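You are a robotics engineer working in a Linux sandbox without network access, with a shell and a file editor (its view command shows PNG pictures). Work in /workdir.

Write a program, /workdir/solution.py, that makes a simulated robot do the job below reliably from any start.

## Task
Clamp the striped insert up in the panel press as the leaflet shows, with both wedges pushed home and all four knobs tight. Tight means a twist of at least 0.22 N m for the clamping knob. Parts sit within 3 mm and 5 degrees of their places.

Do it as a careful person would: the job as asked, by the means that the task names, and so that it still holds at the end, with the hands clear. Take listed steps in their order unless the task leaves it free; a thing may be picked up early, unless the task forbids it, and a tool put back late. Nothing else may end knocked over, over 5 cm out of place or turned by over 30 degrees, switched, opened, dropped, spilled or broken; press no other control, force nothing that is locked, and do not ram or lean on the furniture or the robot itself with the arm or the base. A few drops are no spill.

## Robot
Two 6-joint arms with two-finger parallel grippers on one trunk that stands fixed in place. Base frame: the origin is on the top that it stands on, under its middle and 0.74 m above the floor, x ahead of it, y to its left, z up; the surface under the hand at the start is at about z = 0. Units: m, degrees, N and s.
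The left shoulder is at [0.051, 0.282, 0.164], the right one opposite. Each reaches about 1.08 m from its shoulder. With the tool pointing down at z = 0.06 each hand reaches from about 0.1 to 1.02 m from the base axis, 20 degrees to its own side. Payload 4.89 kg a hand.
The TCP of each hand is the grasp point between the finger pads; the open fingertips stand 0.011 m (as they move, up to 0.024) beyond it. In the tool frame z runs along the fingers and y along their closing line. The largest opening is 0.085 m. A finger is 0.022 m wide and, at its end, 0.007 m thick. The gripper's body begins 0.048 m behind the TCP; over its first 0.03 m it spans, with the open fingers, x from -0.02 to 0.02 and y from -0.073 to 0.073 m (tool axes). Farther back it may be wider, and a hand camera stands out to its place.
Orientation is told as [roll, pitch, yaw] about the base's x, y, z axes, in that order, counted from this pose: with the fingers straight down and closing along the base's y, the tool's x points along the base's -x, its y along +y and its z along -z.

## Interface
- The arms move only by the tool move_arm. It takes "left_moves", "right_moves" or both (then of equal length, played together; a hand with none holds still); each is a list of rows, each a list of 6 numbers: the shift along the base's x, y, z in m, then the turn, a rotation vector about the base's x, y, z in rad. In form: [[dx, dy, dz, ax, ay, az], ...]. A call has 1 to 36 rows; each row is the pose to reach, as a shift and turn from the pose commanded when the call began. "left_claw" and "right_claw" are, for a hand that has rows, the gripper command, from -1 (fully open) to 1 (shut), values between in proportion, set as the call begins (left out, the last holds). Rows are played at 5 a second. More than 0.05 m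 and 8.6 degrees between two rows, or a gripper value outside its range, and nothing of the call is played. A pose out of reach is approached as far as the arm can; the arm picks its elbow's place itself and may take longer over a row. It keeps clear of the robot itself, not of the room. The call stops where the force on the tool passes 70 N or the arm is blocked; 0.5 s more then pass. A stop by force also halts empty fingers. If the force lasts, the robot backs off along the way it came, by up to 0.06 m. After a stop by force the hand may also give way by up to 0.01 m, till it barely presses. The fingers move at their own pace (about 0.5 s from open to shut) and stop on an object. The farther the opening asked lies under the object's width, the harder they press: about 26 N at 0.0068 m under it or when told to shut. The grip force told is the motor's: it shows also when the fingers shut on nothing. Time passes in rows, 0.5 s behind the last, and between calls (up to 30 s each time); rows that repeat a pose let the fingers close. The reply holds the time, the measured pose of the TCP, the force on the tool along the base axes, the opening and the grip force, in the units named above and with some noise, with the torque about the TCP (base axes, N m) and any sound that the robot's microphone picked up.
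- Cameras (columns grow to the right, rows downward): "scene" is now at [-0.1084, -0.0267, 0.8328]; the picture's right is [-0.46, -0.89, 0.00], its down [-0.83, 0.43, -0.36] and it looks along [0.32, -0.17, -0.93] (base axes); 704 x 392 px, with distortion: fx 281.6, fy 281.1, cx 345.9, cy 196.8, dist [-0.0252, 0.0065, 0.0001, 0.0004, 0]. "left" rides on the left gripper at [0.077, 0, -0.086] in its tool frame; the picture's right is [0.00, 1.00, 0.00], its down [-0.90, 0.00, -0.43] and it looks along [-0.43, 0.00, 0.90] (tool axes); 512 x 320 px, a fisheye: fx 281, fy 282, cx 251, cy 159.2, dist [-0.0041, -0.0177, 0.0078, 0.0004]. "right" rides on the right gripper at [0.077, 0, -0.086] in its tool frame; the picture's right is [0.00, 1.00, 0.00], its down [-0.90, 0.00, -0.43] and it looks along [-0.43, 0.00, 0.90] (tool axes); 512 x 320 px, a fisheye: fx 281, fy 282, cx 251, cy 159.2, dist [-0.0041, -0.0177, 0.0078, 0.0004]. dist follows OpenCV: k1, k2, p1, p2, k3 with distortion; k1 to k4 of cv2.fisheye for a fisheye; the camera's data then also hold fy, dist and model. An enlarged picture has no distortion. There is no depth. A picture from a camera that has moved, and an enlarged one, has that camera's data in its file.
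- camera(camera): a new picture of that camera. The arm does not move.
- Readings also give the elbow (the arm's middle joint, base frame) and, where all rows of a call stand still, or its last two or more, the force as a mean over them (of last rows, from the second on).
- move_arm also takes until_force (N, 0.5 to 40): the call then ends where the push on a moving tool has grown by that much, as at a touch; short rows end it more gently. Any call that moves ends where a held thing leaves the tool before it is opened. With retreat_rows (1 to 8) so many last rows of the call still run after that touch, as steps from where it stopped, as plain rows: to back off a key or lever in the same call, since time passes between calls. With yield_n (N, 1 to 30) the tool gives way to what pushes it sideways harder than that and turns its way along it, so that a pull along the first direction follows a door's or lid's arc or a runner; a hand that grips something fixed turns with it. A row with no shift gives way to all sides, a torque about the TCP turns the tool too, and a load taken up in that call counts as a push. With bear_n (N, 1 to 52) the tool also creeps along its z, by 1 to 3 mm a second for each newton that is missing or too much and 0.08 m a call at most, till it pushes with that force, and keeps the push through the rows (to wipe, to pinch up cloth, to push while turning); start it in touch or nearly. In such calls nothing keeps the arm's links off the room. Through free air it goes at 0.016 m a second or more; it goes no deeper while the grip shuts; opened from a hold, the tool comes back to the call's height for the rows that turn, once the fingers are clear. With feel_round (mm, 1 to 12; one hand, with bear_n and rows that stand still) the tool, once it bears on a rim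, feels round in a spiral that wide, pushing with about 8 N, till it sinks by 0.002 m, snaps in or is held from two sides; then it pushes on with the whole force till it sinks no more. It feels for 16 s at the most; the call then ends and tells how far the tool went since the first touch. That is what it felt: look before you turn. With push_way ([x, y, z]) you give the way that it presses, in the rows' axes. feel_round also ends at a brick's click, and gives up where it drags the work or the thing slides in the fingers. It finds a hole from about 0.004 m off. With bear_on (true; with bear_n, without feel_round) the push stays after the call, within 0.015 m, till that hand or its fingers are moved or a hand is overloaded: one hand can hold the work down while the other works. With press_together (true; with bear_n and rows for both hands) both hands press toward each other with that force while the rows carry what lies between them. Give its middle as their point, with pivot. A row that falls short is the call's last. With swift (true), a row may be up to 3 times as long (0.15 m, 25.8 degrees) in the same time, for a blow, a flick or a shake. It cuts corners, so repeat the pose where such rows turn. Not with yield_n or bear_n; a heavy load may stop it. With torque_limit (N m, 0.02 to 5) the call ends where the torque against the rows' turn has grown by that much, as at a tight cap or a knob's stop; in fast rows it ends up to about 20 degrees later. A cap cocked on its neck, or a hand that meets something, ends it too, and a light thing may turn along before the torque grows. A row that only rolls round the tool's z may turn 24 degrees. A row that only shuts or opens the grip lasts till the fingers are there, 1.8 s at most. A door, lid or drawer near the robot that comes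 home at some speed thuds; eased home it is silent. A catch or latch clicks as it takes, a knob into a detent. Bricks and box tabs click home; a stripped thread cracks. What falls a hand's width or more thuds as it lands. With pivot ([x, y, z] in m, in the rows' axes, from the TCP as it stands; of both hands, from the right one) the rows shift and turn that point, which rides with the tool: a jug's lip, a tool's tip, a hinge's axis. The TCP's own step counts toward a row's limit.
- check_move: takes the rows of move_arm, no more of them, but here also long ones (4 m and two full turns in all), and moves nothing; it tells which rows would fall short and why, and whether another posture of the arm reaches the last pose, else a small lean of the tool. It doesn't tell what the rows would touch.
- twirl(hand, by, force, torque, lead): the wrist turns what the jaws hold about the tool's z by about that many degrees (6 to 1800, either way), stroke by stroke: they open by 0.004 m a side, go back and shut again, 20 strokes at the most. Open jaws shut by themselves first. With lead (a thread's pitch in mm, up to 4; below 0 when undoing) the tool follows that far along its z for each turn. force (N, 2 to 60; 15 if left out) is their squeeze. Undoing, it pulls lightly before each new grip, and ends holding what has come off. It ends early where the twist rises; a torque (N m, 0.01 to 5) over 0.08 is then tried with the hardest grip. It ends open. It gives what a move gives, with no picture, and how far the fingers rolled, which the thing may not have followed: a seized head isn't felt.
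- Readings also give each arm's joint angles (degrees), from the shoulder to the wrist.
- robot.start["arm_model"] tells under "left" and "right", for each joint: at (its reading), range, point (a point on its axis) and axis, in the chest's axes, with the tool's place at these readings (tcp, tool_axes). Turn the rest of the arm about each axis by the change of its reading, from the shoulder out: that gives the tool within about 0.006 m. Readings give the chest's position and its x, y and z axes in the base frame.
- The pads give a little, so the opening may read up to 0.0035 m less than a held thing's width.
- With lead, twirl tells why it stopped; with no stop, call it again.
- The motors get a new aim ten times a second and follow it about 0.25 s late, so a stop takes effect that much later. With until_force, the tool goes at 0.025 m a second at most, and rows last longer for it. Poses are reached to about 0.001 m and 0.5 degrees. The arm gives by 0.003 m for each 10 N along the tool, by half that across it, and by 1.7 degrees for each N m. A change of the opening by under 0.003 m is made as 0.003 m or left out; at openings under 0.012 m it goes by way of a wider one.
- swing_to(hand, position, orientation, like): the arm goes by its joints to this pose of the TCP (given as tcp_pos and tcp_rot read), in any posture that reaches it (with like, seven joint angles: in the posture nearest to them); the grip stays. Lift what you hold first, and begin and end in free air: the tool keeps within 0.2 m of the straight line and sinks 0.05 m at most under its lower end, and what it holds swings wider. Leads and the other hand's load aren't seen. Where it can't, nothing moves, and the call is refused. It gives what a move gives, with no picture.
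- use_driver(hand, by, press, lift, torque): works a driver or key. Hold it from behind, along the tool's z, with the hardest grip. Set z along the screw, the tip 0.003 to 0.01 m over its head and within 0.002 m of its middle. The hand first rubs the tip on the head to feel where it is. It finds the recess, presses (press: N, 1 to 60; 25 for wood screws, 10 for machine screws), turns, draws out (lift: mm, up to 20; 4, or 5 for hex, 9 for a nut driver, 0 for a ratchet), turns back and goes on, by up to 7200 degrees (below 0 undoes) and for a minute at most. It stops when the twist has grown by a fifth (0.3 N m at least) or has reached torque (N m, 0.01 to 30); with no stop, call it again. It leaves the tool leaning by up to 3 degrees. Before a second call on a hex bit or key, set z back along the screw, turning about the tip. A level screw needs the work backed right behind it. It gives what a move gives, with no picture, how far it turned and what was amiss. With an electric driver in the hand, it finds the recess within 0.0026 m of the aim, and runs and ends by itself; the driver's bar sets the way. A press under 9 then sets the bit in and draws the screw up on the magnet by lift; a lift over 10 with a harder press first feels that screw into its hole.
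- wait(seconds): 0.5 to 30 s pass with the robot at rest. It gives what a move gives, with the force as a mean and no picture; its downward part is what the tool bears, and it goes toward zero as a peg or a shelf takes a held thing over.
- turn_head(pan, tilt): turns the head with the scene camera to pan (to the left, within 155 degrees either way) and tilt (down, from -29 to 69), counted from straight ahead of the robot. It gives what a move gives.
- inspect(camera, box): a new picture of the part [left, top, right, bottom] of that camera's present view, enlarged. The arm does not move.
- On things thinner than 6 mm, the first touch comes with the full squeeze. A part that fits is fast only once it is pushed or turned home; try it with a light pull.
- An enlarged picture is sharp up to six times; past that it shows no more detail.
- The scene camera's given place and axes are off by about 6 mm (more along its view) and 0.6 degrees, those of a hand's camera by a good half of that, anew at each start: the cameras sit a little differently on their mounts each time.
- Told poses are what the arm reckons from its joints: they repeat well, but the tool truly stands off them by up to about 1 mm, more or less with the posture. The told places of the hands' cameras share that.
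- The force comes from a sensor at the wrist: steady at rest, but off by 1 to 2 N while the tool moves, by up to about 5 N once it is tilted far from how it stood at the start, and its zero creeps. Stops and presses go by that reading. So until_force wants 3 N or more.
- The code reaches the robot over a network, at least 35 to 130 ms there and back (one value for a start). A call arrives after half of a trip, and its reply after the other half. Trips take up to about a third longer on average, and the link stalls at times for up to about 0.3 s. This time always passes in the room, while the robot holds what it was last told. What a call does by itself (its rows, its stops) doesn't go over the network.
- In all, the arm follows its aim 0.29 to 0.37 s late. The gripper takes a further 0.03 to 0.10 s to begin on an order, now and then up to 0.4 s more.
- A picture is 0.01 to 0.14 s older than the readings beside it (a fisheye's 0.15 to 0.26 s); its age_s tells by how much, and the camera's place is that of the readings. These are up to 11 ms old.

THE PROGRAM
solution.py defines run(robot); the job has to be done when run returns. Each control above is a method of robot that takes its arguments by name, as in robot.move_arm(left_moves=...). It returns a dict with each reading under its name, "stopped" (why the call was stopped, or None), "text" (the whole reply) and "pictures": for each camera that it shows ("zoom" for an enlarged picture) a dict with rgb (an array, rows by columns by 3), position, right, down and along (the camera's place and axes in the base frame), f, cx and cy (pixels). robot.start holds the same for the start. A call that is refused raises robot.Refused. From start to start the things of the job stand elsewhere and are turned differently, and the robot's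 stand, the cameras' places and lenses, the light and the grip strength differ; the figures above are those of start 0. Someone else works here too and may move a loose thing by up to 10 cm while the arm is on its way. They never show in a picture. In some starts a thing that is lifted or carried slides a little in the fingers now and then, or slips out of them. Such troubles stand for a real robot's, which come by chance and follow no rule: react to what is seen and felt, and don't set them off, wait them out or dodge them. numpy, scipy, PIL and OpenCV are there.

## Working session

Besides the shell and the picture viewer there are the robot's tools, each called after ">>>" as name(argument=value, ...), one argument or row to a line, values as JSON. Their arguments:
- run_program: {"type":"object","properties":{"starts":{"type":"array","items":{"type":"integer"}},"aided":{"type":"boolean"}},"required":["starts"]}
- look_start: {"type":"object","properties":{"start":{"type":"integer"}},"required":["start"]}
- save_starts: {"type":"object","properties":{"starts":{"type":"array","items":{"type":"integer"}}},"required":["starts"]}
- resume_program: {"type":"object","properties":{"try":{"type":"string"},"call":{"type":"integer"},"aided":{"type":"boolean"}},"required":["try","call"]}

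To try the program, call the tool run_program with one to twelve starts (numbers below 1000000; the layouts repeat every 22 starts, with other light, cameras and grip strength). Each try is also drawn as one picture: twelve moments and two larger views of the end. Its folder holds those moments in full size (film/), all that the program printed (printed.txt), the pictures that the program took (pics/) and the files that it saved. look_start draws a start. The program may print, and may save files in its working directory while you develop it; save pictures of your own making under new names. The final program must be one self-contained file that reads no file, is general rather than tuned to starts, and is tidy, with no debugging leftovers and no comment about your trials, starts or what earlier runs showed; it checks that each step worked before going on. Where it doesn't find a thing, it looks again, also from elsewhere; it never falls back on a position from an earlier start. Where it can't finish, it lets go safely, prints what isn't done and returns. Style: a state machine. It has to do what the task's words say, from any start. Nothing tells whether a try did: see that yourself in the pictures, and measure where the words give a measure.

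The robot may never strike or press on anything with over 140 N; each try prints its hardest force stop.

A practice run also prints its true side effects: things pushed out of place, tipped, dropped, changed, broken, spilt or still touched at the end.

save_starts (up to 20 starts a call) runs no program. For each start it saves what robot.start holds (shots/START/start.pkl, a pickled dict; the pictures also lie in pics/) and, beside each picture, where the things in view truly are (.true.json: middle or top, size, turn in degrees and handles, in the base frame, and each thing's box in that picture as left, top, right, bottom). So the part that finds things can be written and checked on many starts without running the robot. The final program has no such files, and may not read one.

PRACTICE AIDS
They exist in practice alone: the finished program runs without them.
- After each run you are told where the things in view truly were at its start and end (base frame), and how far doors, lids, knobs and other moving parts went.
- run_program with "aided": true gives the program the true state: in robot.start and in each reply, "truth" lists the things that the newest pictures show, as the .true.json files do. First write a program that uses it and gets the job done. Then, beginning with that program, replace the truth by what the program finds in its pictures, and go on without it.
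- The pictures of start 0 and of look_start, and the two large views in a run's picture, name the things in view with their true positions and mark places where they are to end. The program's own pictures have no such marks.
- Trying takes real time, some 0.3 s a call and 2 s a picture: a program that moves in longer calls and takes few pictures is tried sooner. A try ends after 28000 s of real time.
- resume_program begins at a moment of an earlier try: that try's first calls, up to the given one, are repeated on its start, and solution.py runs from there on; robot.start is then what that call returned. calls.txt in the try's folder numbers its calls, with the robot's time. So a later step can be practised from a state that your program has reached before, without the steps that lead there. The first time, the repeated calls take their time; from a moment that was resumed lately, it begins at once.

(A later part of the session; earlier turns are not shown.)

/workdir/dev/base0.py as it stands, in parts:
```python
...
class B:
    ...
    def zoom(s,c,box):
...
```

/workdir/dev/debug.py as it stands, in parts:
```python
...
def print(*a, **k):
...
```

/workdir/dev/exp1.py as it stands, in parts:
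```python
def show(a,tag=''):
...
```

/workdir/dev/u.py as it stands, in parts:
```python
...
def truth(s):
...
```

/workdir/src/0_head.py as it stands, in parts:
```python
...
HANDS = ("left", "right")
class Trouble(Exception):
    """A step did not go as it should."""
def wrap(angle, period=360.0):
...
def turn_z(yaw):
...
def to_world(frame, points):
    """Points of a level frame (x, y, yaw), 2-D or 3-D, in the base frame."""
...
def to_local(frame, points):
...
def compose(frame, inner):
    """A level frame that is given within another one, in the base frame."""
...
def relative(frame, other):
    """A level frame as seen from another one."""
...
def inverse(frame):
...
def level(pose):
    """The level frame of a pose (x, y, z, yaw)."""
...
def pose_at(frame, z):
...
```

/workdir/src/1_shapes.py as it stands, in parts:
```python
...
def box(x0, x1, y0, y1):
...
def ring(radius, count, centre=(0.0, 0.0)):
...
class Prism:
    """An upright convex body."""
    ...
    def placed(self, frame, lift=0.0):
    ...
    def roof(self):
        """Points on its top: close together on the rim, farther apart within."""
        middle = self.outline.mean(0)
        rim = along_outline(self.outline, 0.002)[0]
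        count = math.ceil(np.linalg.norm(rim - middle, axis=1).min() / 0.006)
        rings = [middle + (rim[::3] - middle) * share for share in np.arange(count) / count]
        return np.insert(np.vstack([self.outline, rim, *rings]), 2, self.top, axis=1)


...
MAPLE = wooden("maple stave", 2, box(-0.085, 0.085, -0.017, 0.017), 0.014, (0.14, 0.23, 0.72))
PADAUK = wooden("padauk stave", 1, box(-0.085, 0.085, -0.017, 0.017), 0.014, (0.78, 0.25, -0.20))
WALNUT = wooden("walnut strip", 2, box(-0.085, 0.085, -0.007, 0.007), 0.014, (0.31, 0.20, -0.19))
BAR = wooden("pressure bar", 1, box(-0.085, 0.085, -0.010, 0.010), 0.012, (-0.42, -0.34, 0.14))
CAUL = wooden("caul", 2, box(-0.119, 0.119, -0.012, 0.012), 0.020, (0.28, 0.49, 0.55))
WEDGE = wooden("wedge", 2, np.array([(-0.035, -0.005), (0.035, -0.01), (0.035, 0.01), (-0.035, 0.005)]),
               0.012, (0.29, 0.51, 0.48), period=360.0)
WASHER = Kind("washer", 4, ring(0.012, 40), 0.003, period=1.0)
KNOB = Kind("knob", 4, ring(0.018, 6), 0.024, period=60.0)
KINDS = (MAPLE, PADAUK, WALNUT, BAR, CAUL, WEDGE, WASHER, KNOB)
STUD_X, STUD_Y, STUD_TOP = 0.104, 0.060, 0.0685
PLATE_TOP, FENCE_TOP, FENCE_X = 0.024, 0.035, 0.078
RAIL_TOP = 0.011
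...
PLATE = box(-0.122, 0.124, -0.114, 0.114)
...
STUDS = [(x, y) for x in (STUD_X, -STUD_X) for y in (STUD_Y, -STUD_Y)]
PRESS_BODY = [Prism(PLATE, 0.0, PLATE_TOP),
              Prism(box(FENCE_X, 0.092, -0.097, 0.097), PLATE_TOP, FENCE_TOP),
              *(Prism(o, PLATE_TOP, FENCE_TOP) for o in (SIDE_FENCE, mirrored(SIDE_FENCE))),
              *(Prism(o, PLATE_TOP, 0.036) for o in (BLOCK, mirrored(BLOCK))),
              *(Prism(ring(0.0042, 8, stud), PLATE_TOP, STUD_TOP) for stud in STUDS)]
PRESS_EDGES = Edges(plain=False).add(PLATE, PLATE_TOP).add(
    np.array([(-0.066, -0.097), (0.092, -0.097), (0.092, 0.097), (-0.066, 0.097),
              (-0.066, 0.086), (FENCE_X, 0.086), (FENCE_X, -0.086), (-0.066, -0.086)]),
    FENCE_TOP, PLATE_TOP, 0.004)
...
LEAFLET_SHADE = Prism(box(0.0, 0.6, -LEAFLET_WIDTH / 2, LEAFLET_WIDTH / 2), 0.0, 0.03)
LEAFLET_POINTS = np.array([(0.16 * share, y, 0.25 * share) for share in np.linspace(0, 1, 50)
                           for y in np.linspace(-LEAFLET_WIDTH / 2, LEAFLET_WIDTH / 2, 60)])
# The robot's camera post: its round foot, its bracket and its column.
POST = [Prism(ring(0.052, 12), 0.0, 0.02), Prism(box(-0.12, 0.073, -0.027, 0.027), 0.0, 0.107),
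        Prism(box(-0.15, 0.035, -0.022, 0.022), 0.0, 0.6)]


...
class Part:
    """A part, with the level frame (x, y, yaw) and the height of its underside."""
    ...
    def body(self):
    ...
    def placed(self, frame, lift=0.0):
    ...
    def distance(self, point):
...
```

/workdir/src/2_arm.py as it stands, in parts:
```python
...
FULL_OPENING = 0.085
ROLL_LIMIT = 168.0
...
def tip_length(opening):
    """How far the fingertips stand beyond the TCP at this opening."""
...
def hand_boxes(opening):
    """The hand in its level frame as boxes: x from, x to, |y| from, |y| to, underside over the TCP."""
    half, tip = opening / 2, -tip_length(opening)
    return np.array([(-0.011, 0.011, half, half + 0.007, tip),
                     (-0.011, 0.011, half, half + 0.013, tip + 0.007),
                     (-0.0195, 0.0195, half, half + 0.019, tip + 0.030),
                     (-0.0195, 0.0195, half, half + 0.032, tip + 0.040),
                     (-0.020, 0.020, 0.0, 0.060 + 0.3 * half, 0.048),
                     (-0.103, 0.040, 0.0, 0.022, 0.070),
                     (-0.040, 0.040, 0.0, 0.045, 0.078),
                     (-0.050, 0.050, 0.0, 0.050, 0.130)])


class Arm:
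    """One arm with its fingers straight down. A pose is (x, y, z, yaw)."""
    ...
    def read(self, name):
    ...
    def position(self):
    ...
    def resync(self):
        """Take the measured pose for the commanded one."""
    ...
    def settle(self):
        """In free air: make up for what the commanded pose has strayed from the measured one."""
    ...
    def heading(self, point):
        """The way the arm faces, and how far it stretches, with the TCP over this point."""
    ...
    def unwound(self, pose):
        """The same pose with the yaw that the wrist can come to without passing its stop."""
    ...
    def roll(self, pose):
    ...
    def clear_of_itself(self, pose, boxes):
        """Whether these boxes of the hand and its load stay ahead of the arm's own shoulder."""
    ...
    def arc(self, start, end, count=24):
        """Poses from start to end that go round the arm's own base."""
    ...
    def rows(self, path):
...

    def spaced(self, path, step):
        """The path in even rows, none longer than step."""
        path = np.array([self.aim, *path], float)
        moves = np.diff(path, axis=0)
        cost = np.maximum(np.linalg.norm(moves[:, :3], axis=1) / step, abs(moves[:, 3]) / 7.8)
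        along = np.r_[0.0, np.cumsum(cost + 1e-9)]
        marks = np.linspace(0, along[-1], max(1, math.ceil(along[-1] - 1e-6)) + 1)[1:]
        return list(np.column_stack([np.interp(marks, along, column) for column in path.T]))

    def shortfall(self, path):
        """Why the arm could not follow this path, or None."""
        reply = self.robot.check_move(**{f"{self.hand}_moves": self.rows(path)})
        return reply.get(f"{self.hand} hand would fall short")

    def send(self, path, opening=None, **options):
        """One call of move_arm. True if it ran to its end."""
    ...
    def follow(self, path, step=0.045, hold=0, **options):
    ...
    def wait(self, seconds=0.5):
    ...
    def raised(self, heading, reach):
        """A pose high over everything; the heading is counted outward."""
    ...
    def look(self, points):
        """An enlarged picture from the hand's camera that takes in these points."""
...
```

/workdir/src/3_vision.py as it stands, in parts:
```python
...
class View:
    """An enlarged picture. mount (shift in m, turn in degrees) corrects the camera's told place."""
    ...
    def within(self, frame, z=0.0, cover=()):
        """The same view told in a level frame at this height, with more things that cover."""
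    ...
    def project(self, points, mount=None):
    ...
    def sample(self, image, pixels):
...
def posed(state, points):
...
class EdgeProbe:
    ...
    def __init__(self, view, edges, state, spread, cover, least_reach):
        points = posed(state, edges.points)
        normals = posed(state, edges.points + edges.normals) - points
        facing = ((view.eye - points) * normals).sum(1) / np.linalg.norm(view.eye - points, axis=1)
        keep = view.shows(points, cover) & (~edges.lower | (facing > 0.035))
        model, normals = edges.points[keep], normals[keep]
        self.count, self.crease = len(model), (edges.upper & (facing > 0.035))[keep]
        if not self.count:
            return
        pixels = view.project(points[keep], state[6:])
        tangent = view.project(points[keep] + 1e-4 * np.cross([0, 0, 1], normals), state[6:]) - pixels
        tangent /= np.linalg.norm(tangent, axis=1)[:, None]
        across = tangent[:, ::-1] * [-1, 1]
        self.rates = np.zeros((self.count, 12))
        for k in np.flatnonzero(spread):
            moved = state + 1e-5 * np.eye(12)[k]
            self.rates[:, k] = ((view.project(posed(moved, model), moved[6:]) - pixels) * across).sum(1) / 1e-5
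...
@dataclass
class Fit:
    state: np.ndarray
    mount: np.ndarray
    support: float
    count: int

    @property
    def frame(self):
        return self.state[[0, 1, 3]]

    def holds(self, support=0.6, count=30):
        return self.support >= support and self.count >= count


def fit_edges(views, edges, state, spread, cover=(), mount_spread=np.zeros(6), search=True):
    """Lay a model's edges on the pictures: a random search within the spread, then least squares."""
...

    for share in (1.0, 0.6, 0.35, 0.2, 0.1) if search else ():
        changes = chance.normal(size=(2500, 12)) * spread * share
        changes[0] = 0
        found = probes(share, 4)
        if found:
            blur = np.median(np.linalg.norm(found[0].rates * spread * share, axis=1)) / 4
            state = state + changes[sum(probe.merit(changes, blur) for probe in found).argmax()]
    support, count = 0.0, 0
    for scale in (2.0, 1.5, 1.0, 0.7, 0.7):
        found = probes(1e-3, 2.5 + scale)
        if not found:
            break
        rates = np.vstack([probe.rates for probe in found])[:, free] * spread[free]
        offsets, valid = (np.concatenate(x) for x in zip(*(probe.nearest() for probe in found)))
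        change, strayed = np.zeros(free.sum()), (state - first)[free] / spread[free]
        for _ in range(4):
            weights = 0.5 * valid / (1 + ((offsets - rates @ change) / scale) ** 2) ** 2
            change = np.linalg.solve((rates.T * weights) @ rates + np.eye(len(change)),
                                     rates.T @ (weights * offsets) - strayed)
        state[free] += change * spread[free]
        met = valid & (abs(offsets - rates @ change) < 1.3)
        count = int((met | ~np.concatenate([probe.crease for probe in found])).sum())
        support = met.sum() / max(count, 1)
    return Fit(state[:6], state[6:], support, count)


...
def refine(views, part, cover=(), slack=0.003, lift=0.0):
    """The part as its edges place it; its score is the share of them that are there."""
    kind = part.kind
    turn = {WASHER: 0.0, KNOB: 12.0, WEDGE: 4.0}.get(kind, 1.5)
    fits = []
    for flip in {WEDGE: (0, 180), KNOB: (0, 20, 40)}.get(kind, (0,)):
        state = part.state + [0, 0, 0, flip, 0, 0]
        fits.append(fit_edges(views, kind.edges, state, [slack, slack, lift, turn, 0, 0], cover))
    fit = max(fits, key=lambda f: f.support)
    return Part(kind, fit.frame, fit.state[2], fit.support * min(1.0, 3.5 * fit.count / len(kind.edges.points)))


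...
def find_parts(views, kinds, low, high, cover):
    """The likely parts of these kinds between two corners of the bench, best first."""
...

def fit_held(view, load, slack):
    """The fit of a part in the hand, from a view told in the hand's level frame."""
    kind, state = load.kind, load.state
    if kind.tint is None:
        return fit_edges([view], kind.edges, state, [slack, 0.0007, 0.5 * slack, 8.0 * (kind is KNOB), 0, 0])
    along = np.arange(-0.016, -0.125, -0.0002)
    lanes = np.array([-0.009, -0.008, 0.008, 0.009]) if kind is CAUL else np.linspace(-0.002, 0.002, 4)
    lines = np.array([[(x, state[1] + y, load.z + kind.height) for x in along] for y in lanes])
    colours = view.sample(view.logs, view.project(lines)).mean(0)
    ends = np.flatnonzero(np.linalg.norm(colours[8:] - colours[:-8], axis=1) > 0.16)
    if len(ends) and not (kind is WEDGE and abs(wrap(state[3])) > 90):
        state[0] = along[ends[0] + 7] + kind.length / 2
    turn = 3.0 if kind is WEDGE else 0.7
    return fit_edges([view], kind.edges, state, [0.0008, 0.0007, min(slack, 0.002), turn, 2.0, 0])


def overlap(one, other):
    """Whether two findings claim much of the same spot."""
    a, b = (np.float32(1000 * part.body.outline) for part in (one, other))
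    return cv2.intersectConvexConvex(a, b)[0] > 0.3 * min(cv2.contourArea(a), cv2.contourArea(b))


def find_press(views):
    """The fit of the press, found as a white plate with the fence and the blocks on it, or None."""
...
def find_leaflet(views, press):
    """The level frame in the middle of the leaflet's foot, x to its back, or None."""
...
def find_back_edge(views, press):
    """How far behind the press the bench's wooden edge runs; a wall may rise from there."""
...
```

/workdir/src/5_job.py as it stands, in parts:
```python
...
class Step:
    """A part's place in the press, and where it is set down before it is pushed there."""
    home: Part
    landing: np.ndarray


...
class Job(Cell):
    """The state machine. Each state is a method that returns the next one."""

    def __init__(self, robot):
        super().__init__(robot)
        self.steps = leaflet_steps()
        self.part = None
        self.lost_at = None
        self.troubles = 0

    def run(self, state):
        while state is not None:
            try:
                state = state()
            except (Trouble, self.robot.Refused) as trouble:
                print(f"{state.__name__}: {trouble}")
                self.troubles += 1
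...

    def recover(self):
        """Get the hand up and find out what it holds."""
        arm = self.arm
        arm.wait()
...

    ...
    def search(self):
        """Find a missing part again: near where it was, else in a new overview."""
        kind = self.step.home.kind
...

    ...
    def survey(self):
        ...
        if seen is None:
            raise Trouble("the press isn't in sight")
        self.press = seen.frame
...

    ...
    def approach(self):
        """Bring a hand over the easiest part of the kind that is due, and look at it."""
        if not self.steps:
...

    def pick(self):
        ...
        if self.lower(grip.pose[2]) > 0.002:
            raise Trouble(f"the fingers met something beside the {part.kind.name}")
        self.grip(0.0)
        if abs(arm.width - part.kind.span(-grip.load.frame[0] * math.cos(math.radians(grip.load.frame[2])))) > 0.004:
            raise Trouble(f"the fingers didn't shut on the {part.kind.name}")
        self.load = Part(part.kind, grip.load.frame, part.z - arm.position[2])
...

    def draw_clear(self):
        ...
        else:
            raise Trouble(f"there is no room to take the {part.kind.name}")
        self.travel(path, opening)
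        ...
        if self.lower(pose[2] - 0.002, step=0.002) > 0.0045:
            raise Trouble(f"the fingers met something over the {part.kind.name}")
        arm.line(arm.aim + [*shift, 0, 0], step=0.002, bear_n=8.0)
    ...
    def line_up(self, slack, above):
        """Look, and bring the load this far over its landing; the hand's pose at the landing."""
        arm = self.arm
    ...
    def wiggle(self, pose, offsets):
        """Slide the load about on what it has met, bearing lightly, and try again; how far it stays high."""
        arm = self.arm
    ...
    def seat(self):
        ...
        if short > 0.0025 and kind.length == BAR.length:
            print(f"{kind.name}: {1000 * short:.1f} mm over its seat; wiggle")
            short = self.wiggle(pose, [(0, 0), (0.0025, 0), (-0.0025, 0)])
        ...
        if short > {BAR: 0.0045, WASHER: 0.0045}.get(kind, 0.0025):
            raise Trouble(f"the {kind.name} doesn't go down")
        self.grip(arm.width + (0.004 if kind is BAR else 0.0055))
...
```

```bash
cd /workdir && cp -r src /tmp/src_old && python3 - <<'E'
p='src/1_shapes.py'; s=open(p).read()
s=s.replace('''POST = [Prism(ring(0.052, 12), 0.0, 0.02), Prism(box(-0.12, 0.073, -0.027, 0.027), 0.0, 0.107),
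        Prism(box(-0.15, 0.035, -0.022, 0.022), 0.0, 0.6)]
''','''POST = [Prism(ring(0.052, 12), 0.0, 0.02), Prism(box(-0.12, 0.073, -0.027, 0.027), 0.068, 0.107),
        Prism(box(-0.15, 0.038, -0.025, 0.025), 0.0, 0.6)]

# The wall and the window's sill and frame on it, counted from the bench's back edge behind the press.
WALL = [Prism(box(0.0, 0.01, -0.9, 0.9), 0.0, 1.0), Prism(box(-0.068, 0.0, 0.21, 0.9), 0.17, 0.225),
        Prism(box(-0.04, -0.03, 0.21, 0.9), 0.2, 1.0)]
''')
s=s.replace('''        count = math.ceil(np.linalg.norm(rim - middle, axis=1).min() / 0.006)
''','''        count = math.ceil(np.linalg.norm(rim - middle, axis=1).min() / 0.007)
''')
open(p,'w').write(s)

p='src/2_arm.py'; s=open(p).read()
s=s.replace('''                     (-0.103, 0.040, 0.0, 0.022, 0.070),
                     (-0.040, 0.040, 0.0, 0.045, 0.078),
                     (-0.050, 0.050, 0.0, 0.050, 0.130)])''','''                     (-0.103, 0.056, 0.0, 0.020, 0.066),
                     (-0.041, 0.041, 0.0, 0.043, 0.078)])''')
old=s[s.index('    def spaced('):s.index('    def shortfall(')]
new='''    def spaced(self, path, step):
        """The path in even rows. step limits a row's length: one for all, or one for each leg."""
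        path = np.array([self.aim, *path], float)
        moves = abs(np.diff(path, axis=0))
        length = np.linalg.norm(moves[:, :3], axis=1) + 0.0015 * moves[:, 3]
        along = np.r_[0.0, np.cumsum(np.maximum(length / step, moves[:, 3] / 7.5) + 1e-9)]
        marks = np.linspace(0, along[-1], max(1, math.ceil(along[-1] - 1e-6)) + 1)[1:]
        return list(np.column_stack([np.interp(marks, along, column) for column in path.T]))

'''
s=s.replace(old,new)
s=s.replace('''        reply = self.robot.check_move(**{f"{self.hand}_moves": self.rows(path)})
''','''        path = [*path[:-2][::max(1, math.ceil(len(path) / 30))], *path[-2:]]
        reply = self.robot.check_move(**{f"{self.hand}_moves": self.rows(path)})
''')
open(p,'w').write(s)

p='src/3_vision.py'; s=open(p).read()
s=s.replace('''        self.count, self.crease = len(model), (edges.upper & (facing > 0.035))[keep]
''','''        self.count, self.crease = len(model), (edges.upper & (facing > 0.035))[keep]
        self.end = np.rint(0.55 * edges.normals[keep, 0])
''')
s=s.replace('''class Fit:
    state: np.ndarray
    mount: np.ndarray
    support: float
    count: int
''','''class Fit:
    """support is the share of the count edge points in sight that were met; ends is that of the worse end."""
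    state: np.ndarray
    mount: np.ndarray
    support: float
    ends: float
    count: int
''')
s=s.replace('''    support, count = 0.0, 0
''','''    support, ends, count = 0.0, 0.0, 0
''')
s=s.replace('''        count = int((met | ~np.concatenate([probe.crease for probe in found])).sum())
        support = met.sum() / max(count, 1)
    return Fit(state[:6], state[6:], support, count)
''','''        counted = met | ~np.concatenate([probe.crease for probe in found])
        end = np.concatenate([probe.end for probe in found]) * counted
        count = int(counted.sum())
        support = met.sum() / max(count, 1)
        ends = min((met[end == way].mean() for way in (1, -1) if (end == way).sum() > 2), default=0.5)
    return Fit(state[:6], state[6:], support, ends, count)
''')
s=s.replace('''    return Part(kind, fit.frame, fit.state[2], fit.support * min(1.0, 3.5 * fit.count / len(kind.edges.points)))
''','''    in_sight = min(1.0, 3.5 * fit.count / len(kind.edges.points))
    return Part(kind, fit.frame, fit.state[2], (0.7 * fit.support + 0.3 * fit.ends) * in_sight)
''')
old=s[s.index('def fit_held('):s.index('def overlap(')]
new='''def fit_held(view, load, slack):
    """The part in the hand, from a view told in the hand's level frame; None if it doesn't show there."""
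    kind, state = load.kind, load.state
    if kind.tint is None:
        spread = [slack, 0.0007, 0.5 * slack, 8.0 * (kind is KNOB), 0, 0]
    else:
        spread = [0.0008, 0.0007, min(slack, 0.002), 3.0 if kind is WEDGE else 0.7, 2.0, 0]
        along = np.arange(-0.016, -0.125, -0.0002)
        lanes = np.array([-0.009, -0.008, 0.008, 0.009]) if kind is CAUL else np.linspace(-0.002, 0.002, 4)
        lines = np.array([[(x, state[1] + y, load.z + kind.height) for x in along] for y in lanes])
        colours = view.sample(view.logs, view.project(lines)).mean(0)
        ends = np.flatnonzero(np.linalg.norm(colours[8:] - colours[:-8], axis=1) > 0.16)
        if kind is WEDGE and abs(wrap(state[3])) > 90:
            spread[0] = slack
        elif len(ends):
            state[0] = along[ends[0] + 7] + kind.length / 2
        else:
            return None
    fit = fit_edges([view], kind.edges, state, spread)
    return Part(kind, fit.frame, fit.state[2], fit.support, fit.state[4]) if fit.holds(0.55, 20) else None


'''
s=s.replace(old,new)
open(p,'w').write(s)
E
cat > src/4_plan.py <<'E'
# ---------------------------------------------------------------- room to move

CRUISE = 0.115
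TALL = 0.1


class Room:
    """What stands in the way, as points on the tops of things. What overhangs counts as solid."""

    def __init__(self, points):
        self.points = points

    def near(self, point, radius):
        return Room(self.points[np.linalg.norm(self.points[:, :2] - point[:2], axis=1) < radius])

    def between(self, low, high=np.inf):
        return Room(self.points[(self.points[:, 2] > low) & (self.points[:, 2] <= high)])

    def offsets(self, pose, boxes, enough):
        """How far beside and how far under each box the points are that may come within this distance."""
        points = self.points[self.points[:, 2] > pose[2] + boxes[:, 4].min() - enough]
        x, y = to_local(level(pose), points[:, :2]).T
        close = ((x > boxes[:, 0].min() - enough) & (x < boxes[:, 1].max() + enough)
                 & (abs(y) < boxes[:, 3].max() + enough))
        x, y, z = x[close], abs(y[close]), points[close, 2]
        x0, x1, y0, y1, underside = boxes.T[..., None]
        beside = np.hypot(np.maximum(x0 - x, x - x1).clip(0), np.maximum(y0 - y, y - y1).clip(0))
        return beside, pose[2] + underside - z

    def clearance(self, pose, boxes, enough=0.02):
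        """The least distance from these boxes of a hand at this pose to anything."""
        beside, under = self.offsets(pose, boxes, enough)
        return float(np.hypot(beside, under.clip(0)).min(initial=enough))

    def floor(self, pose, boxes, margin, over=0.014):
        """The height, that of the pose at least, at which the boxes pass over all that is within the margin."""
        beside, under = self.offsets(pose, boxes, max(margin, over))
        return pose[2] + float((over - under[beside <= margin]).max(initial=0.0))


def part_box(part):
    """A part as a box in the frame in which it is given."""
    x, y = part.body.outline.T
    return np.array([(x.min(), x.max(), 0.0, abs(y).max(), part.z)])


def space_round(part, room, enough):
    """How near the part is to anything that rises over its underside."""
    return room.clearance(pose_at(part.frame, 0.0), part_box(Part(part.kind, np.zeros(3), -1.0)), enough)


@dataclass
class Grip:
    """A way to set the hand on something. load is the part in the hand's level frame, shift a way to drag it."""
    pose: np.ndarray
    opening: float
    cost: float = 0.0
    part: Part = None
    load: Part = None
    shift: np.ndarray = None


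def holds(kind):
    """Places of the hand in a part's frame, each with a cost. They keep a part's end under the camera."""
    if kind.tint is None:
        return [((0.0, 0.0, yaw), 0.0) for yaw in range(0, 360, 60 if kind is KNOB else 15)]
    if kind is WEDGE:
        return [((0.023, 0.0, 0.0), 0.0), ((0.023, 0.0, 180.0), 1.5)]
    least = kind.length / 2 - (0.081 if kind is CAUL else 0.074)
    return [(compose((0, 0, flip), (-least - more, 0, 0)), 40 * more)
            for flip in (0.0, 180.0) for more in (0.0, 0.008, 0.016, 0.024)]


def grips_on(part, room):
    """The grips for which there is room, best first."""
    kind, grips = part.kind, []
    room = room.near(part.frame, kind.length / 2 + 0.13)
    if space_round(part, room.between(TALL), 0.005) < 0.005:
        return grips
    depth = {BAR: 0.007, WEDGE: 0.009, CAUL: 0.014, KNOB: 0.012, WASHER: 0.006}.get(kind, 0.010)
    if kind is WASHER and part.z < RAIL_TOP / 2:
        depth = 0.0027
    for place, cost in holds(kind):
        frame, span = compose(part.frame, place), kind.span(place[0])
        pose = pose_at(frame, part.z + kind.height - depth + tip_length(span))
        margin, opening = max((min(0.7 * play, room.clearance(pose, hand_boxes(span + 2 * play))), span + 2 * play)
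                              for play in (0.007, 0.0045, 0.003, 0.002))
        overhead = room.between(TALL).clearance(pose, hand_boxes(opening))
        if margin > 0.0013 and overhead > 0.004:
            load = Part(kind, relative(frame, part.frame), part.z - pose[2])
            grips.append(Grip(pose, opening, cost + 1000 * (0.005 - margin) + 50 * (0.02 - overhead), part, load))
    return sorted(grips, key=lambda grip: grip.cost)


def fingertips_on(part):
    """Ways to bear on a part's top: with both fingertips, or with one of the open hand."""
    kind = part.kind
    opening = max(0.0, 0.4 * kind.length - 0.016)
    for turn, aside in itertools.product((90.0, -90.0), (0.0, 0.005, -0.005)):
        yield compose(part.frame, (0.0, aside, turn)), opening, 100 * abs(aside)
    for yaw, finger in itertools.product(range(0, 360, 30), (0.046, -0.046)):
        yield compose((*part.frame[:2], yaw), (0.0, finger, 0.0)), FULL_OPENING, 3.0


def drags_for(part, room):
    """Ways to draw a hemmed-in part to where it can be taken, best first."""
    kind, drags = part.kind, []
    room = room.near(part.frame, kind.length / 2 + 0.22)
    beside = room.between(part.z + 0.003, TALL)
    tightest = space_round(part, beside, 0.003)
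    for way in ring(1.0, 8) @ turn_z(part.frame[2])[:2, :2].T:
        ends = []
        for length in np.arange(0.004, 0.09, 0.004):
            moved = Part(kind, part.frame + [*(way * length), 0], part.z)
            if space_round(moved, beside, 0.003) < tightest - 1e-4 or len(ends) > 4:
                break
            ends += [(grip.cost + 50 * length, length) for grip in grips_on(moved, room)[:1]]
        for frame, opening, cost in fingertips_on(part) if ends else ():
            pose, shift = pose_at(frame, part.z + kind.height + tip_length(opening)), way * min(ends)[1]
            margin = min(room.clearance(pose + [*(shift * share), 0, 0], hand_boxes(opening), 0.008)
                         for share in (0.0, 0.5, 1.0))
            if margin > 0.002:
                drags.append(Grip(pose, opening, min(ends)[0] + cost - 300 * margin, part, shift=shift))
    return sorted(drags, key=lambda drag: drag.cost)


def courses(arm, start, goal):
    """Ways across: straight, round the arm's base, and with the turn or a bend in one half."""
    def through(*corners):
        path = [corners[0]]
        for a, b in zip(corners, corners[1:]):
            count = 1 + int(np.linalg.norm(b[:2] - a[:2]) / 0.015 + abs(b[3] - a[3]) / 8)
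            path += list(np.linspace(a, b, count + 1)[1:])
        return np.array(path)

    yield through(start, goal)
    yield through(start, *arm.arc(start, goal, 8))
    middle = (start + goal) / 2
    for ahead, yaw in itertools.product((0.0, 0.12), (start[3], goal[3])):
        yield through(start, np.array([middle[0] + ahead, *middle[1:3], yaw]), goal)


def routes(arm, goal, boxes, room, lowest):
    """Clear paths to a pose that stay as low as what they cross allows, best first."""
    start, goal = arm.aim, arm.unwound(goal)
    low, tall = room.between(-1.0, TALL), room.between(TALL)
    margin = 0.9 * min(tall.clearance(pose, boxes) for pose in (start, goal))
    found = []
    for path in courses(arm, start, goal):
        path[:, 2] = lowest
        floors = np.array([max(low.floor(pose, boxes, 0.018), tall.floor(pose, boxes, margin)) for pose in path])
        floors[[0, -1]] = np.maximum(floors[[0, -1]], [start[2], goal[2]])
        moves = abs(np.diff(path, axis=0))
        along = np.r_[0.0, np.cumsum(np.hypot(moves[:, 0], moves[:, 1]) + 0.0015 * moves[:, 3])]
        path[:, 2] = (floors - (abs(along[:, None] - along) - 0.015).clip(0)).max(1)
        if floors.max() < 0.42 and all(arm.clear_of_itself(pose, boxes) for pose in path):
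            found.append((floors.max() + 0.2 * along[-1], [*path, goal]))
    return [path for _, path in sorted(found, key=lambda way: way[0])]


E
cat > src/5_cell.py <<'E'
# ---------------------------------------------------------------- the bench and the arms

class Cell:
    """The two arms and what is known of the bench."""

    def __init__(self, robot):
        self.robot = robot
        self.arms = [Arm(robot, hand) for hand in HANDS]
        self.arm = self.arms[0]
        self.press = None
        self.scene_press = None
        self.feet = [Prism(ring(0.085, 16, arm.base), 0.0, top) for top in (0.05, 0.25) for arm in self.arms]
        self.fixed = np.vstack([prism.roof() for prism in POST + self.feet])
        self.shades = []
        self.loose = []
        self.seated = []
        self.load = None

    # -- what is where

    def on_press(self, pose):
        """A pose that is given in the press's frame, in the base frame."""
        return pose_at(compose(self.press, level(pose)), pose[2])

    def bodies(self, without=None, loose=None):
        """The press, what sits in it and the loose parts."""
        parts = [*(self.loose if loose is None else loose),
                 *(part.placed(self.press) for part in self.seated if part is not without)]
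        return [prism.placed(self.press) for prism in PRESS_BODY] + [p.body for p in parts if p is not without]

    def room(self, without=None):
        return Room(np.vstack([self.fixed, *(prism.roof() for prism in self.bodies(without))]))

    def boxes(self, opening=None):
        boxes = hand_boxes(self.arm.width)
        if opening is not None:
            boxes = np.vstack([boxes[:5], hand_boxes(opening)])
        return boxes if self.load is None else np.vstack([boxes, part_box(self.load)])

    # -- moving about

    def park(self, arm):
        if arm.parked:
            return
        high = np.array([arm.aim[0], arm.aim[1], 0.38, arm.aim[3]])
        ready = arm.raised(np.clip(arm.side * arm.heading(high)[0], -15, 160), 0.38)
        if not arm.follow([high, *arm.arc(high, ready), *arm.arc(ready, arm.raised(160, 0.45))]):
            raise Trouble(f"the {arm.hand} arm was stopped on its way aside")
        arm.parked = True

    def use(self, arm):
        """Make this the working arm, with the other one out of its way."""
        for other in self.arms:
            if other is not arm:
                self.park(other)
        self.arm, was_parked, arm.parked = arm, arm.parked, False
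        if was_parked and not arm.follow(arm.arc(arm.aim, arm.raised(-15, 0.38))):
            raise Trouble(f"the {arm.hand} arm was stopped on its way to the bench")
        if arm.press is not None:
            self.press = arm.press

    def route(self, goal, then=None, opening=None):
        """A path to the goal that the arm can follow, and on to a second pose; None if there is none."""
        arm = self.arm
        beyond = [] if then is None else [arm.unwound(then)]
        if any(abs(arm.roll(pose)) > ROLL_LIMIT for pose in (goal, *beyond)):
            return None
        lowest = CRUISE if self.load is None else 0.034 - self.load.z
        for path in routes(arm, goal, self.boxes(opening), self.room(), lowest)[:3]:
            if not arm.shortfall(path + beyond):
                return path
        return None

    def travel(self, path, opening=None):
        """Follow a path, the slower the nearer it comes to things."""
        if path is None:
            raise Trouble("no clear way leads there")
        room, boxes = self.room(), self.boxes(opening)
        gaps = np.array([room.clearance(pose, boxes, 0.075) for pose in (self.arm.aim, *path)])
        steps = np.clip(0.6 * np.minimum(gaps[1:], gaps[:-1]), 0.012, 0.045 if self.load is None else 0.02)
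        if not self.arm.follow(path, step=steps, hold=2, opening=opening):
            raise Trouble(f"the arm was stopped on its way: {self.arm.reply['stopped']}")
        self.arm.settle()

    def effort(self, arm, pose):
        """What it costs to work at this pose with this arm."""
        reach = arm.heading(pose)[1]
        if not 0.16 < reach < 0.88 or abs(arm.roll(pose)) > ROLL_LIMIT:
            return np.inf
        return 30 * max(0.0, 0.25 - reach, reach - 0.7) + abs(arm.roll(pose)) / 200

    def reach(self, grips, above, extra=lambda arm, grip: 0.0):
        """Bring an empty hand this far over the cheapest grip that an arm can get to; that grip."""
        options = [(grip.cost + self.effort(arm, grip.pose) + extra(arm, grip)
                    + (abs(wrap(grip.pose[3] - arm.aim[3])) / 200 if arm is self.arm else 2.0), arm, grip)
                   for grip in grips for arm in self.arms]
        options = sorted((option for option in options if option[0] < np.inf), key=lambda option: option[0])
        for arm in dict.fromkeys(option[1] for option in options):
            self.use(arm)
            for grip in [option[2] for option in options if option[1] is arm][:10]:
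                path = self.route(grip.pose + [0, 0, above, 0], grip.pose, grip.opening)
                if path:
                    self.travel(path, grip.opening)
                    return grip
        return None

    def shift(self, pose, step=0.012, **options):
        if not self.arm.line(pose, step=step, **options):
            raise Trouble(f"the hand was stopped: {self.arm.reply['stopped']}")

    def height(self, z):
        """The present aim at another height."""
        return pose_at(level(self.arm.aim), z)

    def rise(self, by=0.03, to=CRUISE):
        self.shift(self.height(max(to, self.arm.aim[2] + by)), hold=1)
        self.arm.settle()

    def lower(self, z, force=6.0, step=0.004):
        """Go down to this height or to a touch; how far above it the hand ends."""
        self.arm.line(self.height(z), step=step, until_force=force)
        return self.arm.position[2] - z

    def grip(self, opening):
        """Set the opening and wait for the fingers."""
        self.arm.send([self.arm.aim] * 3, opening)

    def holding(self, kind):
        """Whether the fingers stand as wide as a part of this kind."""
        narrowest, widest = {WEDGE: (0.011, 0.021), KNOB: (0.030, 0.036)}.get(kind, (kind.width, kind.width))
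        return narrowest - 0.0035 < self.arm.width < widest + 0.002 and self.arm.read("grasp_force") > 5

    # -- looking

    def overview(self):
        for arm in self.arms:
            self.park(arm)
        self.robot.turn_head(pan=0, tilt=62)
        boxes = [[u - 125, v - 69, u + 125, v + 69] for u in (235, 465) for v in (160, 285)]
        return [View(self.robot.inspect(camera="scene", box=b)["pictures"]["zoom"]) for b in boxes]

    def calibrate(self, arm):
        """Find the press with this hand's camera from several sides, and with it the camera's true mount."""
        self.use(arm)
        corners = to_world(self.press, np.insert(PLATE, 2, FENCE_TOP, axis=1))
        views = []
        for x, y, z, yaw in ((0.0, 0.06, 0.24, 0), (0.0, -0.09, 0.18, 0), (0.0, -0.02, 0.16, -90),
                             (-0.03, 0.0, 0.16, -170), (0.03, 0.03, 0.14, 80)):
            path = self.route(self.on_press((x, arm.side * y, z, arm.side * yaw)), opening=FULL_OPENING)
            if path:
                self.travel(path, FULL_OPENING)
                views.append(arm.look(corners))
        if len(views) < 3:
            raise Trouble("the press can't be looked at from enough sides")
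        state = [*self.press[:2], 0.0, self.press[2], 0.0, 0.0]
        rough = fit_edges(views[:1], PRESS_EDGES, state, [0.012, 0.012, 0.004, 1.0, 0, 0])
        fit = fit_edges(views, PRESS_EDGES, rough.state * [1, 1, 0, 1, 0, 0], [0.004, 0.004, 0, 0.6, 0, 0],
                        mount_spread=[0.003] * 3 + [0.4] * 3)
        if not fit.holds(0.7, 500):
            raise Trouble("the hand's camera doesn't make out the press")
        arm.mount, arm.press = fit.mount, fit.frame
        self.press = arm.press

    def map_fixtures(self, views, seen_press):
        """Note the leaflet and the wall."""
        leaflet, back = find_leaflet(views, seen_press), find_back_edge(views, seen_press)
        wall = compose(self.press, (back + 0.005, 0.0, 0.0))
        self.fixed = np.vstack([prism.roof() for prism in POST + self.feet + [p.placed(wall) for p in WALL]])
        self.shades = [Prism(box(0.0, 1.0, -1.0, 1.0), 0.0, 0.001).placed(wall), *POST[:2], *self.feet[:2]]
        if leaflet is not None:
            leaflet = compose(self.press, relative(seen_press, leaflet))
            self.fixed = np.vstack([self.fixed, to_world(leaflet, LEAFLET_POINTS)])
            self.shades.append(LEAFLET_SHADE.placed(leaflet))

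    def note(self, found, wanted):
        """Keep the likeliest of these findings as the loose parts; the neighbours' things lie farther off."""
        def likelihood(part):
            return part.score - 0.2 * (abs(to_local(self.press, part.frame[:2])[1]) > 0.44)
        self.loose = []
        for part in sorted(found, key=likelihood, reverse=True):
            missing = wanted.count(part.kind) > sum(other.kind is part.kind for other in self.loose)
            if missing and not any(overlap(part, other) and other.kind is part.kind for other in self.loose):
                self.loose.append(part)

    def map_parts(self, views, seen, wanted):
        """Find the loose parts in the overview, after laying its press on the one that the hands saw."""
        offset = compose(seen.frame, inverse(self.press))
        views = [view.within(offset, seen.state[2]) for view in views]
        kinds = [kind for kind in KINDS if kind in wanted]
        self.note(find_parts(views, kinds, (-0.12, -0.62), (0.75, 0.62), self.bodies(loose=[]) + self.shades), wanted)

    def map_rail(self):
        """The washers lie on a rail: its ridge runs along the line that most of them are on."""
        spots = np.array([part.frame[:2] for part in self.loose if part.kind is WASHER])
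        lines = [np.array([*a, math.degrees(math.atan2(*(b - a)[::-1]))])
                 for a, b in itertools.combinations(spots, 2)]
        if lines:
            line = min(lines, key=lambda f: np.minimum(abs(to_local(f, spots)[:, 1]), 0.01).sum())
            along = to_local(line, spots)[:, 0]
            ridge = Prism(box(along.min() - 0.04, along.max() + 0.04, -0.004, 0.004), 0.0, RAIL_TOP)
            self.fixed = np.vstack([self.fixed, ridge.placed(line).roof()])

    def locate(self, part):
        """Look for the part under the hand, and note it and its neighbours where they are. None if it's gone."""
        reach = part.kind.length / 2 + 0.035
        view = self.arm.look(np.insert(ring(reach, 12, part.frame[:2]), 2, part.z + 0.01, axis=1))
        self.loose.remove(part)
        cover = [prism.placed(self.press) for prism in PRESS_BODY] + self.shades
        found = find_parts([view], [part.kind], part.frame[:2] - reach - 0.02, part.frame[:2] + reach + 0.02, cover)
        found = [p for p in found if p.score > 0.65 and p.distance(part.frame) < 0.03]
        if not found:
            return None
        part = min(found, key=lambda p: p.distance(part.frame))
        for index, other in enumerate(self.loose):
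            if space_round(part, Room(other.body.roof()), 0.035) < 0.035:
                seen = refine([view], other, [*cover, part.body], 0.004)
                if seen.score > 0.6:
                    self.loose[index] = seen
        self.loose.append(part)
        return part

    def measure_load(self, slack):
        """Look where the part is in the hand; the view."""
        arm, load = self.arm, self.load
        frame, z = level(arm.pose), arm.position[2]
        near, reach = load.body.outline[:, 0].min(), load.kind.width / 2 + 0.015 + slack
        window = box(max(near - 0.02 - slack, -0.11), 0.02, -reach, reach)
        view = arm.look(to_world(frame, np.insert(window, 2, z + load.z + load.kind.height, axis=1)))
        held = fit_held(view.within(frame, z), load, slack) if self.holding(load.kind) else None
        if held is None:
            raise Trouble(f"the {load.kind.name} doesn't show in the hand as it should")
        self.load = held
        return view

    def press_in(self, view):
        """The press's frame as a view from the hand shows it."""
        cover = [part.placed(self.press).body for part in self.seated]
        if self.load is not None:
            cover.append(self.load.placed(level(self.arm.pose), self.arm.position[2]).body)
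        fit = fit_edges([view.within(self.press, 0.0, cover)], PRESS_EDGES, np.zeros(6),
                        [0.0006, 0.0006, 0, 0.1, 0, 0], search=False)
        return compose(self.press, fit.frame) if fit.holds(0.55, 12) else self.press

    def inspect_seat(self, part, slack=0.002):
        """The fit, in the press's frame, of a part that should sit there; None if it doesn't show."""
        kind = part.kind
        corners = posed(part.placed(self.press).state, kind.edges.points)
        view = self.arm.look(np.vstack([corners + [dx, dy, 0] for dx, dy in ring(0.02, 4)]))
        view = view.within(self.press_in(view))
        view.cover += PRESS_BODY[1:] + [other.body for other in self.seated if other.body.top > part.body.top + 0.001]
        spread = {WASHER: [0.0005, 0.0005, 0.004, 0, 0, 0], KNOB: [0.0005, 0.0005, 0.004, 20.0, 0, 0]}.get(
            kind, [slack, slack, 0.0005, 0.7, 1.0, 0])
        fit = fit_edges([view], kind.edges, part.state, spread)
        return fit if fit.holds(0.55, 25) else None

    def scan(self, kind, point, wanted):
        """Look down on this spot from higher up, and note the parts of this kind there."""
        spots = [(np.array(point[:2]) + aside, np.linalg.norm(aside)) for aside in (np.zeros(2), *ring(0.07, 4))]
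        room, boxes = self.room(), hand_boxes(FULL_OPENING)
        grips = [Grip(np.array([*spot, 0.24, yaw]), FULL_OPENING, 20 * off)
                 for spot, off in spots for yaw in (0, 90, -90, 180)]
        if self.reach([grip for grip in grips if room.clearance(grip.pose, boxes) > 0.019], 0.0) is None:
            return
        reach = 0.13 + kind.length / 2
        view = self.arm.look(np.insert(ring(reach, 12, point[:2]), 2, 0.0, axis=1))
        cover = self.bodies(loose=[]) + self.shades
        found = [part for part in find_parts([view], [kind], point[:2] - reach, point[:2] + reach, cover)
                 if part.score > 0.65]
        self.note(found + [part for part in self.loose
                           if not any(overlap(part, new) and part.kind is kind for new in found)], wanted)


E
git rm -q --cached src/5_job.py 2>/dev/null; rm src/5_job.py
cat > src/6_job.py <<'E'
# ---------------------------------------------------------------- the job

WEDGE_HOME = 0.0663
LEAD = 1.25
TIGHT = 0.35


@dataclass(eq=False)
class Step:
    """A part's place in the press, and where it is set down before it is pushed there."""
    home: Part
    landing: np.ndarray


def leaflet_steps():
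    steps, edge = [], FENCE_X
    for kind in (MAPLE, WALNUT, PADAUK, WALNUT, MAPLE, BAR):
        home = np.array([edge - kind.width / 2, 0.0, 90.0])
        steps.append(Step(Part(kind, home, PLATE_TOP), home - [0.0088 if kind is BAR else 0.018, 0, 0]))
        edge -= kind.width
    for side in (-1, 1):
        home = np.array([edge - 0.0076, side * WEDGE_HOME, side * 94.09])
        steps.append(Step(Part(WEDGE, home, PLATE_TOP), home + [-0.0022, side * 0.031, 0]))
    caul_z = PLATE_TOP + MAPLE.height
    seats = [Part(CAUL, np.array([0.0, y, 0.0]), caul_z) for y in (-STUD_Y, STUD_Y)]
    for kind, z in ((WASHER, caul_z + CAUL.height), (KNOB, caul_z + CAUL.height + WASHER.height)):
        seats += [Part(kind, np.array([*stud, 0.0]), z) for stud in STUDS]
    return steps + [Step(seat, seat.frame) for seat in seats]


class Job(Cell):
    """The state machine. Each state is a method that returns the next one."""

    def __init__(self, robot):
        super().__init__(robot)
        self.steps = leaflet_steps()
        self.part = None
        self.lost_at = None
        self.troubles = 0
        self.pushes = 0

    def run(self, state):
        while state is not None:
            try:
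                state = state()
            except (Trouble, self.robot.Refused) as trouble:
                print(f"{state.__name__}: {trouble}")
                self.troubles += 1
                state = self.recover if self.troubles < 4 else None

    @property
    def step(self):
        return self.steps[0]

    @property
    def kind(self):
        return self.step.home.kind

    @property
    def due(self):
        """The steps that may come next: like parts in like places are taken in any order."""
        return list(itertools.takewhile(lambda step: step.home.kind is self.kind, self.steps))

    @property
    def wanted(self):
        return [step.home.kind for step in self.steps]

    def landings(self, step, load, press):
        """The poses of the hand that bring this load to a step's landing."""
        period = 15.0 if load.kind.tint is None else load.kind.period
        return [pose_at(compose(compose(press, step.landing + [0, 0, turn]), inverse(load.frame)), step.home.z - load.z)
                for turn in np.arange(0, 360, period)]

    # -- finding and taking a part

    def survey(self):
        views = self.overview()
        seen = find_press(views)
        if seen is None:
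            raise Trouble("the press isn't in sight")
        self.press, self.scene_press = seen.frame, seen
        levelled = [view.within(np.zeros(3), seen.state[2]) for view in views]
        self.map_fixtures(levelled, seen.frame)
        for arm in self.arms:
            self.calibrate(arm)
        self.map_fixtures(levelled, seen.frame)
        self.map_parts(views, seen, self.wanted)
        self.map_rail()
        return self.approach

    def placing_effort(self, arm, grip):
        if grip.load is None:
            return 0.0
        return min(5.0, *(self.effort(arm, pose) for step in self.due
                          for pose in self.landings(step, grip.load, self.press)))

    def approach(self):
        """Bring a hand over the easiest part of the kind that is due, and look at it."""
        if not self.steps:
            return self.tighten
        parts = [part for part in self.loose if part.kind is self.kind]
        if not parts:
            return self.search
        grips = [grip for part in parts for grip in grips_on(part, self.room(part))]
        grips += [drag for part in parts for drag in drags_for(part, self.room(part))] if not grips else []
        grip = self.reach(grips, 0.085, self.placing_effort)
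        if grip is None:
            raise Trouble(f"no hand can get at a {self.kind.name}")
        self.lost_at = grip.part.frame[:2]
        self.part = self.locate(grip.part)
        return self.search if self.part is None else self.pick

    def pick(self):
        part = self.part
        grip = self.reach(grips_on(part, self.room(part)), 0.035, self.placing_effort)
        if grip is None:
            return self.draw_clear
        if self.lower(grip.pose[2]) > 0.002:
            raise Trouble(f"the fingers met something beside the {part.kind.name}")
        self.grip(0.0)
        if not self.holding(part.kind):
            raise Trouble(f"the fingers didn't shut on the {part.kind.name}")
        self.load = Part(part.kind, grip.load.frame, part.z - self.arm.position[2])
        self.loose.remove(part)
        self.shift(self.height(grip.pose[2] + 0.02), step=0.007, hold=1)
        self.measure_load(0.008)
        return self.carry

    def draw_clear(self):
        """Draw a part that is hemmed in a little way along the bench, with fingertips on its top."""
        part = self.part
        drag = self.reach(drags_for(part, self.room(part)), 0.025)
        if drag is None:
            raise Trouble(f"there is no room to take the {part.kind.name}")
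        if self.lower(drag.pose[2] - 0.002, step=0.003) > 0.0055:
            raise Trouble(f"the fingers met something over the {part.kind.name}")
        self.arm.line(self.arm.aim + [*drag.shift, 0, 0], step=0.002, bear_n=8.0)
        self.rise()
        part.frame = part.frame + [*drag.shift, 0]
        return self.approach

    # -- putting it in its place

    def height_to_pass(self):
        """How far over its seat the present part clears what it has to go into."""
        top = STUD_TOP if self.kind in (CAUL, WASHER, KNOB) else PLATE_TOP + MAPLE.height
        return top - self.step.home.z

    def carry(self):
        arm, room = self.arm, self.room()
        boxes, above = hand_boxes(arm.width + 0.006), self.height_to_pass() + 0.012
        options = [(self.effort(arm, pose) + abs(arm.unwound(pose)[3] - arm.aim[3]) / 200
                    + np.linalg.norm(pose[:2] - arm.aim[:2])
                    - 200 * room.clearance(pose + [0, 0, 0.012, 0], boxes), step, pose)
                   for step in self.due for pose in self.landings(step, self.load, self.press)]
        for _, step, pose in sorted(options, key=lambda option: option[0])[:10]:
            path = self.route(pose + [0, 0, above, 0], pose)
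            if path:
                self.steps.insert(0, self.steps.pop(self.steps.index(step)))
                self.travel(path)
                return self.seat
        return self.put_aside

    def line_up(self, slack, above):
        """Look, and bring the load this far over its landing; the hand's pose at the landing."""
        arm = self.arm
        press = self.press_in(self.measure_load(slack))
        poses = self.landings(self.step, self.load, press)
        pose = arm.unwound(min(poses, key=lambda p: abs(wrap(p[3] - arm.aim[3]))))
        if self.kind.tint is None:
            pose = pose_at(compose((*compose(press, self.step.landing)[:2], arm.aim[3]), (*-self.load.frame[:2], 0)), pose[2])
        elif self.kind.length == BAR.length:
            pose = pose_at(compose(level(pose), (-0.0003, 0.0, 0.0)), pose[2])
        self.shift(pose + [0, 0, above, 0], hold=2)
        return pose

    def wiggle(self, pose, offsets):
        """Slide the load about on what it has met, bearing lightly, and try again; how far it stays high."""
        arm = self.arm
        z = arm.position[2] - 0.0015
        arm.follow([pose_at(compose(level(pose), (x, y, 0.0)), z) for x, y in offsets], step=0.001, until_force=20.0)
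        arm.line(pose_at(level(pose), z))
        return self.lower(pose[2] - 0.002, step=0.003) - 0.002

    def seat(self):
        arm, step, kind = self.arm, self.step, self.kind
        above = self.height_to_pass() + 0.004
        self.line_up(0.006, above + 0.002)
        pose = self.line_up(0.0015, above)
        pose[:2] += np.clip(arm.aim[:2] - arm.position[:2], -0.0006, 0.0006)
        arm.line(pose - [0, 0, 0.002, 0], step=0.003, until_force=6.0)
        short, allowed = arm.position[2] - pose[2], {BAR: 0.0055, WASHER: 0.0045}.get(kind, 0.0025)
        print(f"{kind.name}: {1000 * short:.1f} mm over its seat")
        if kind is KNOB:
            return self.thread
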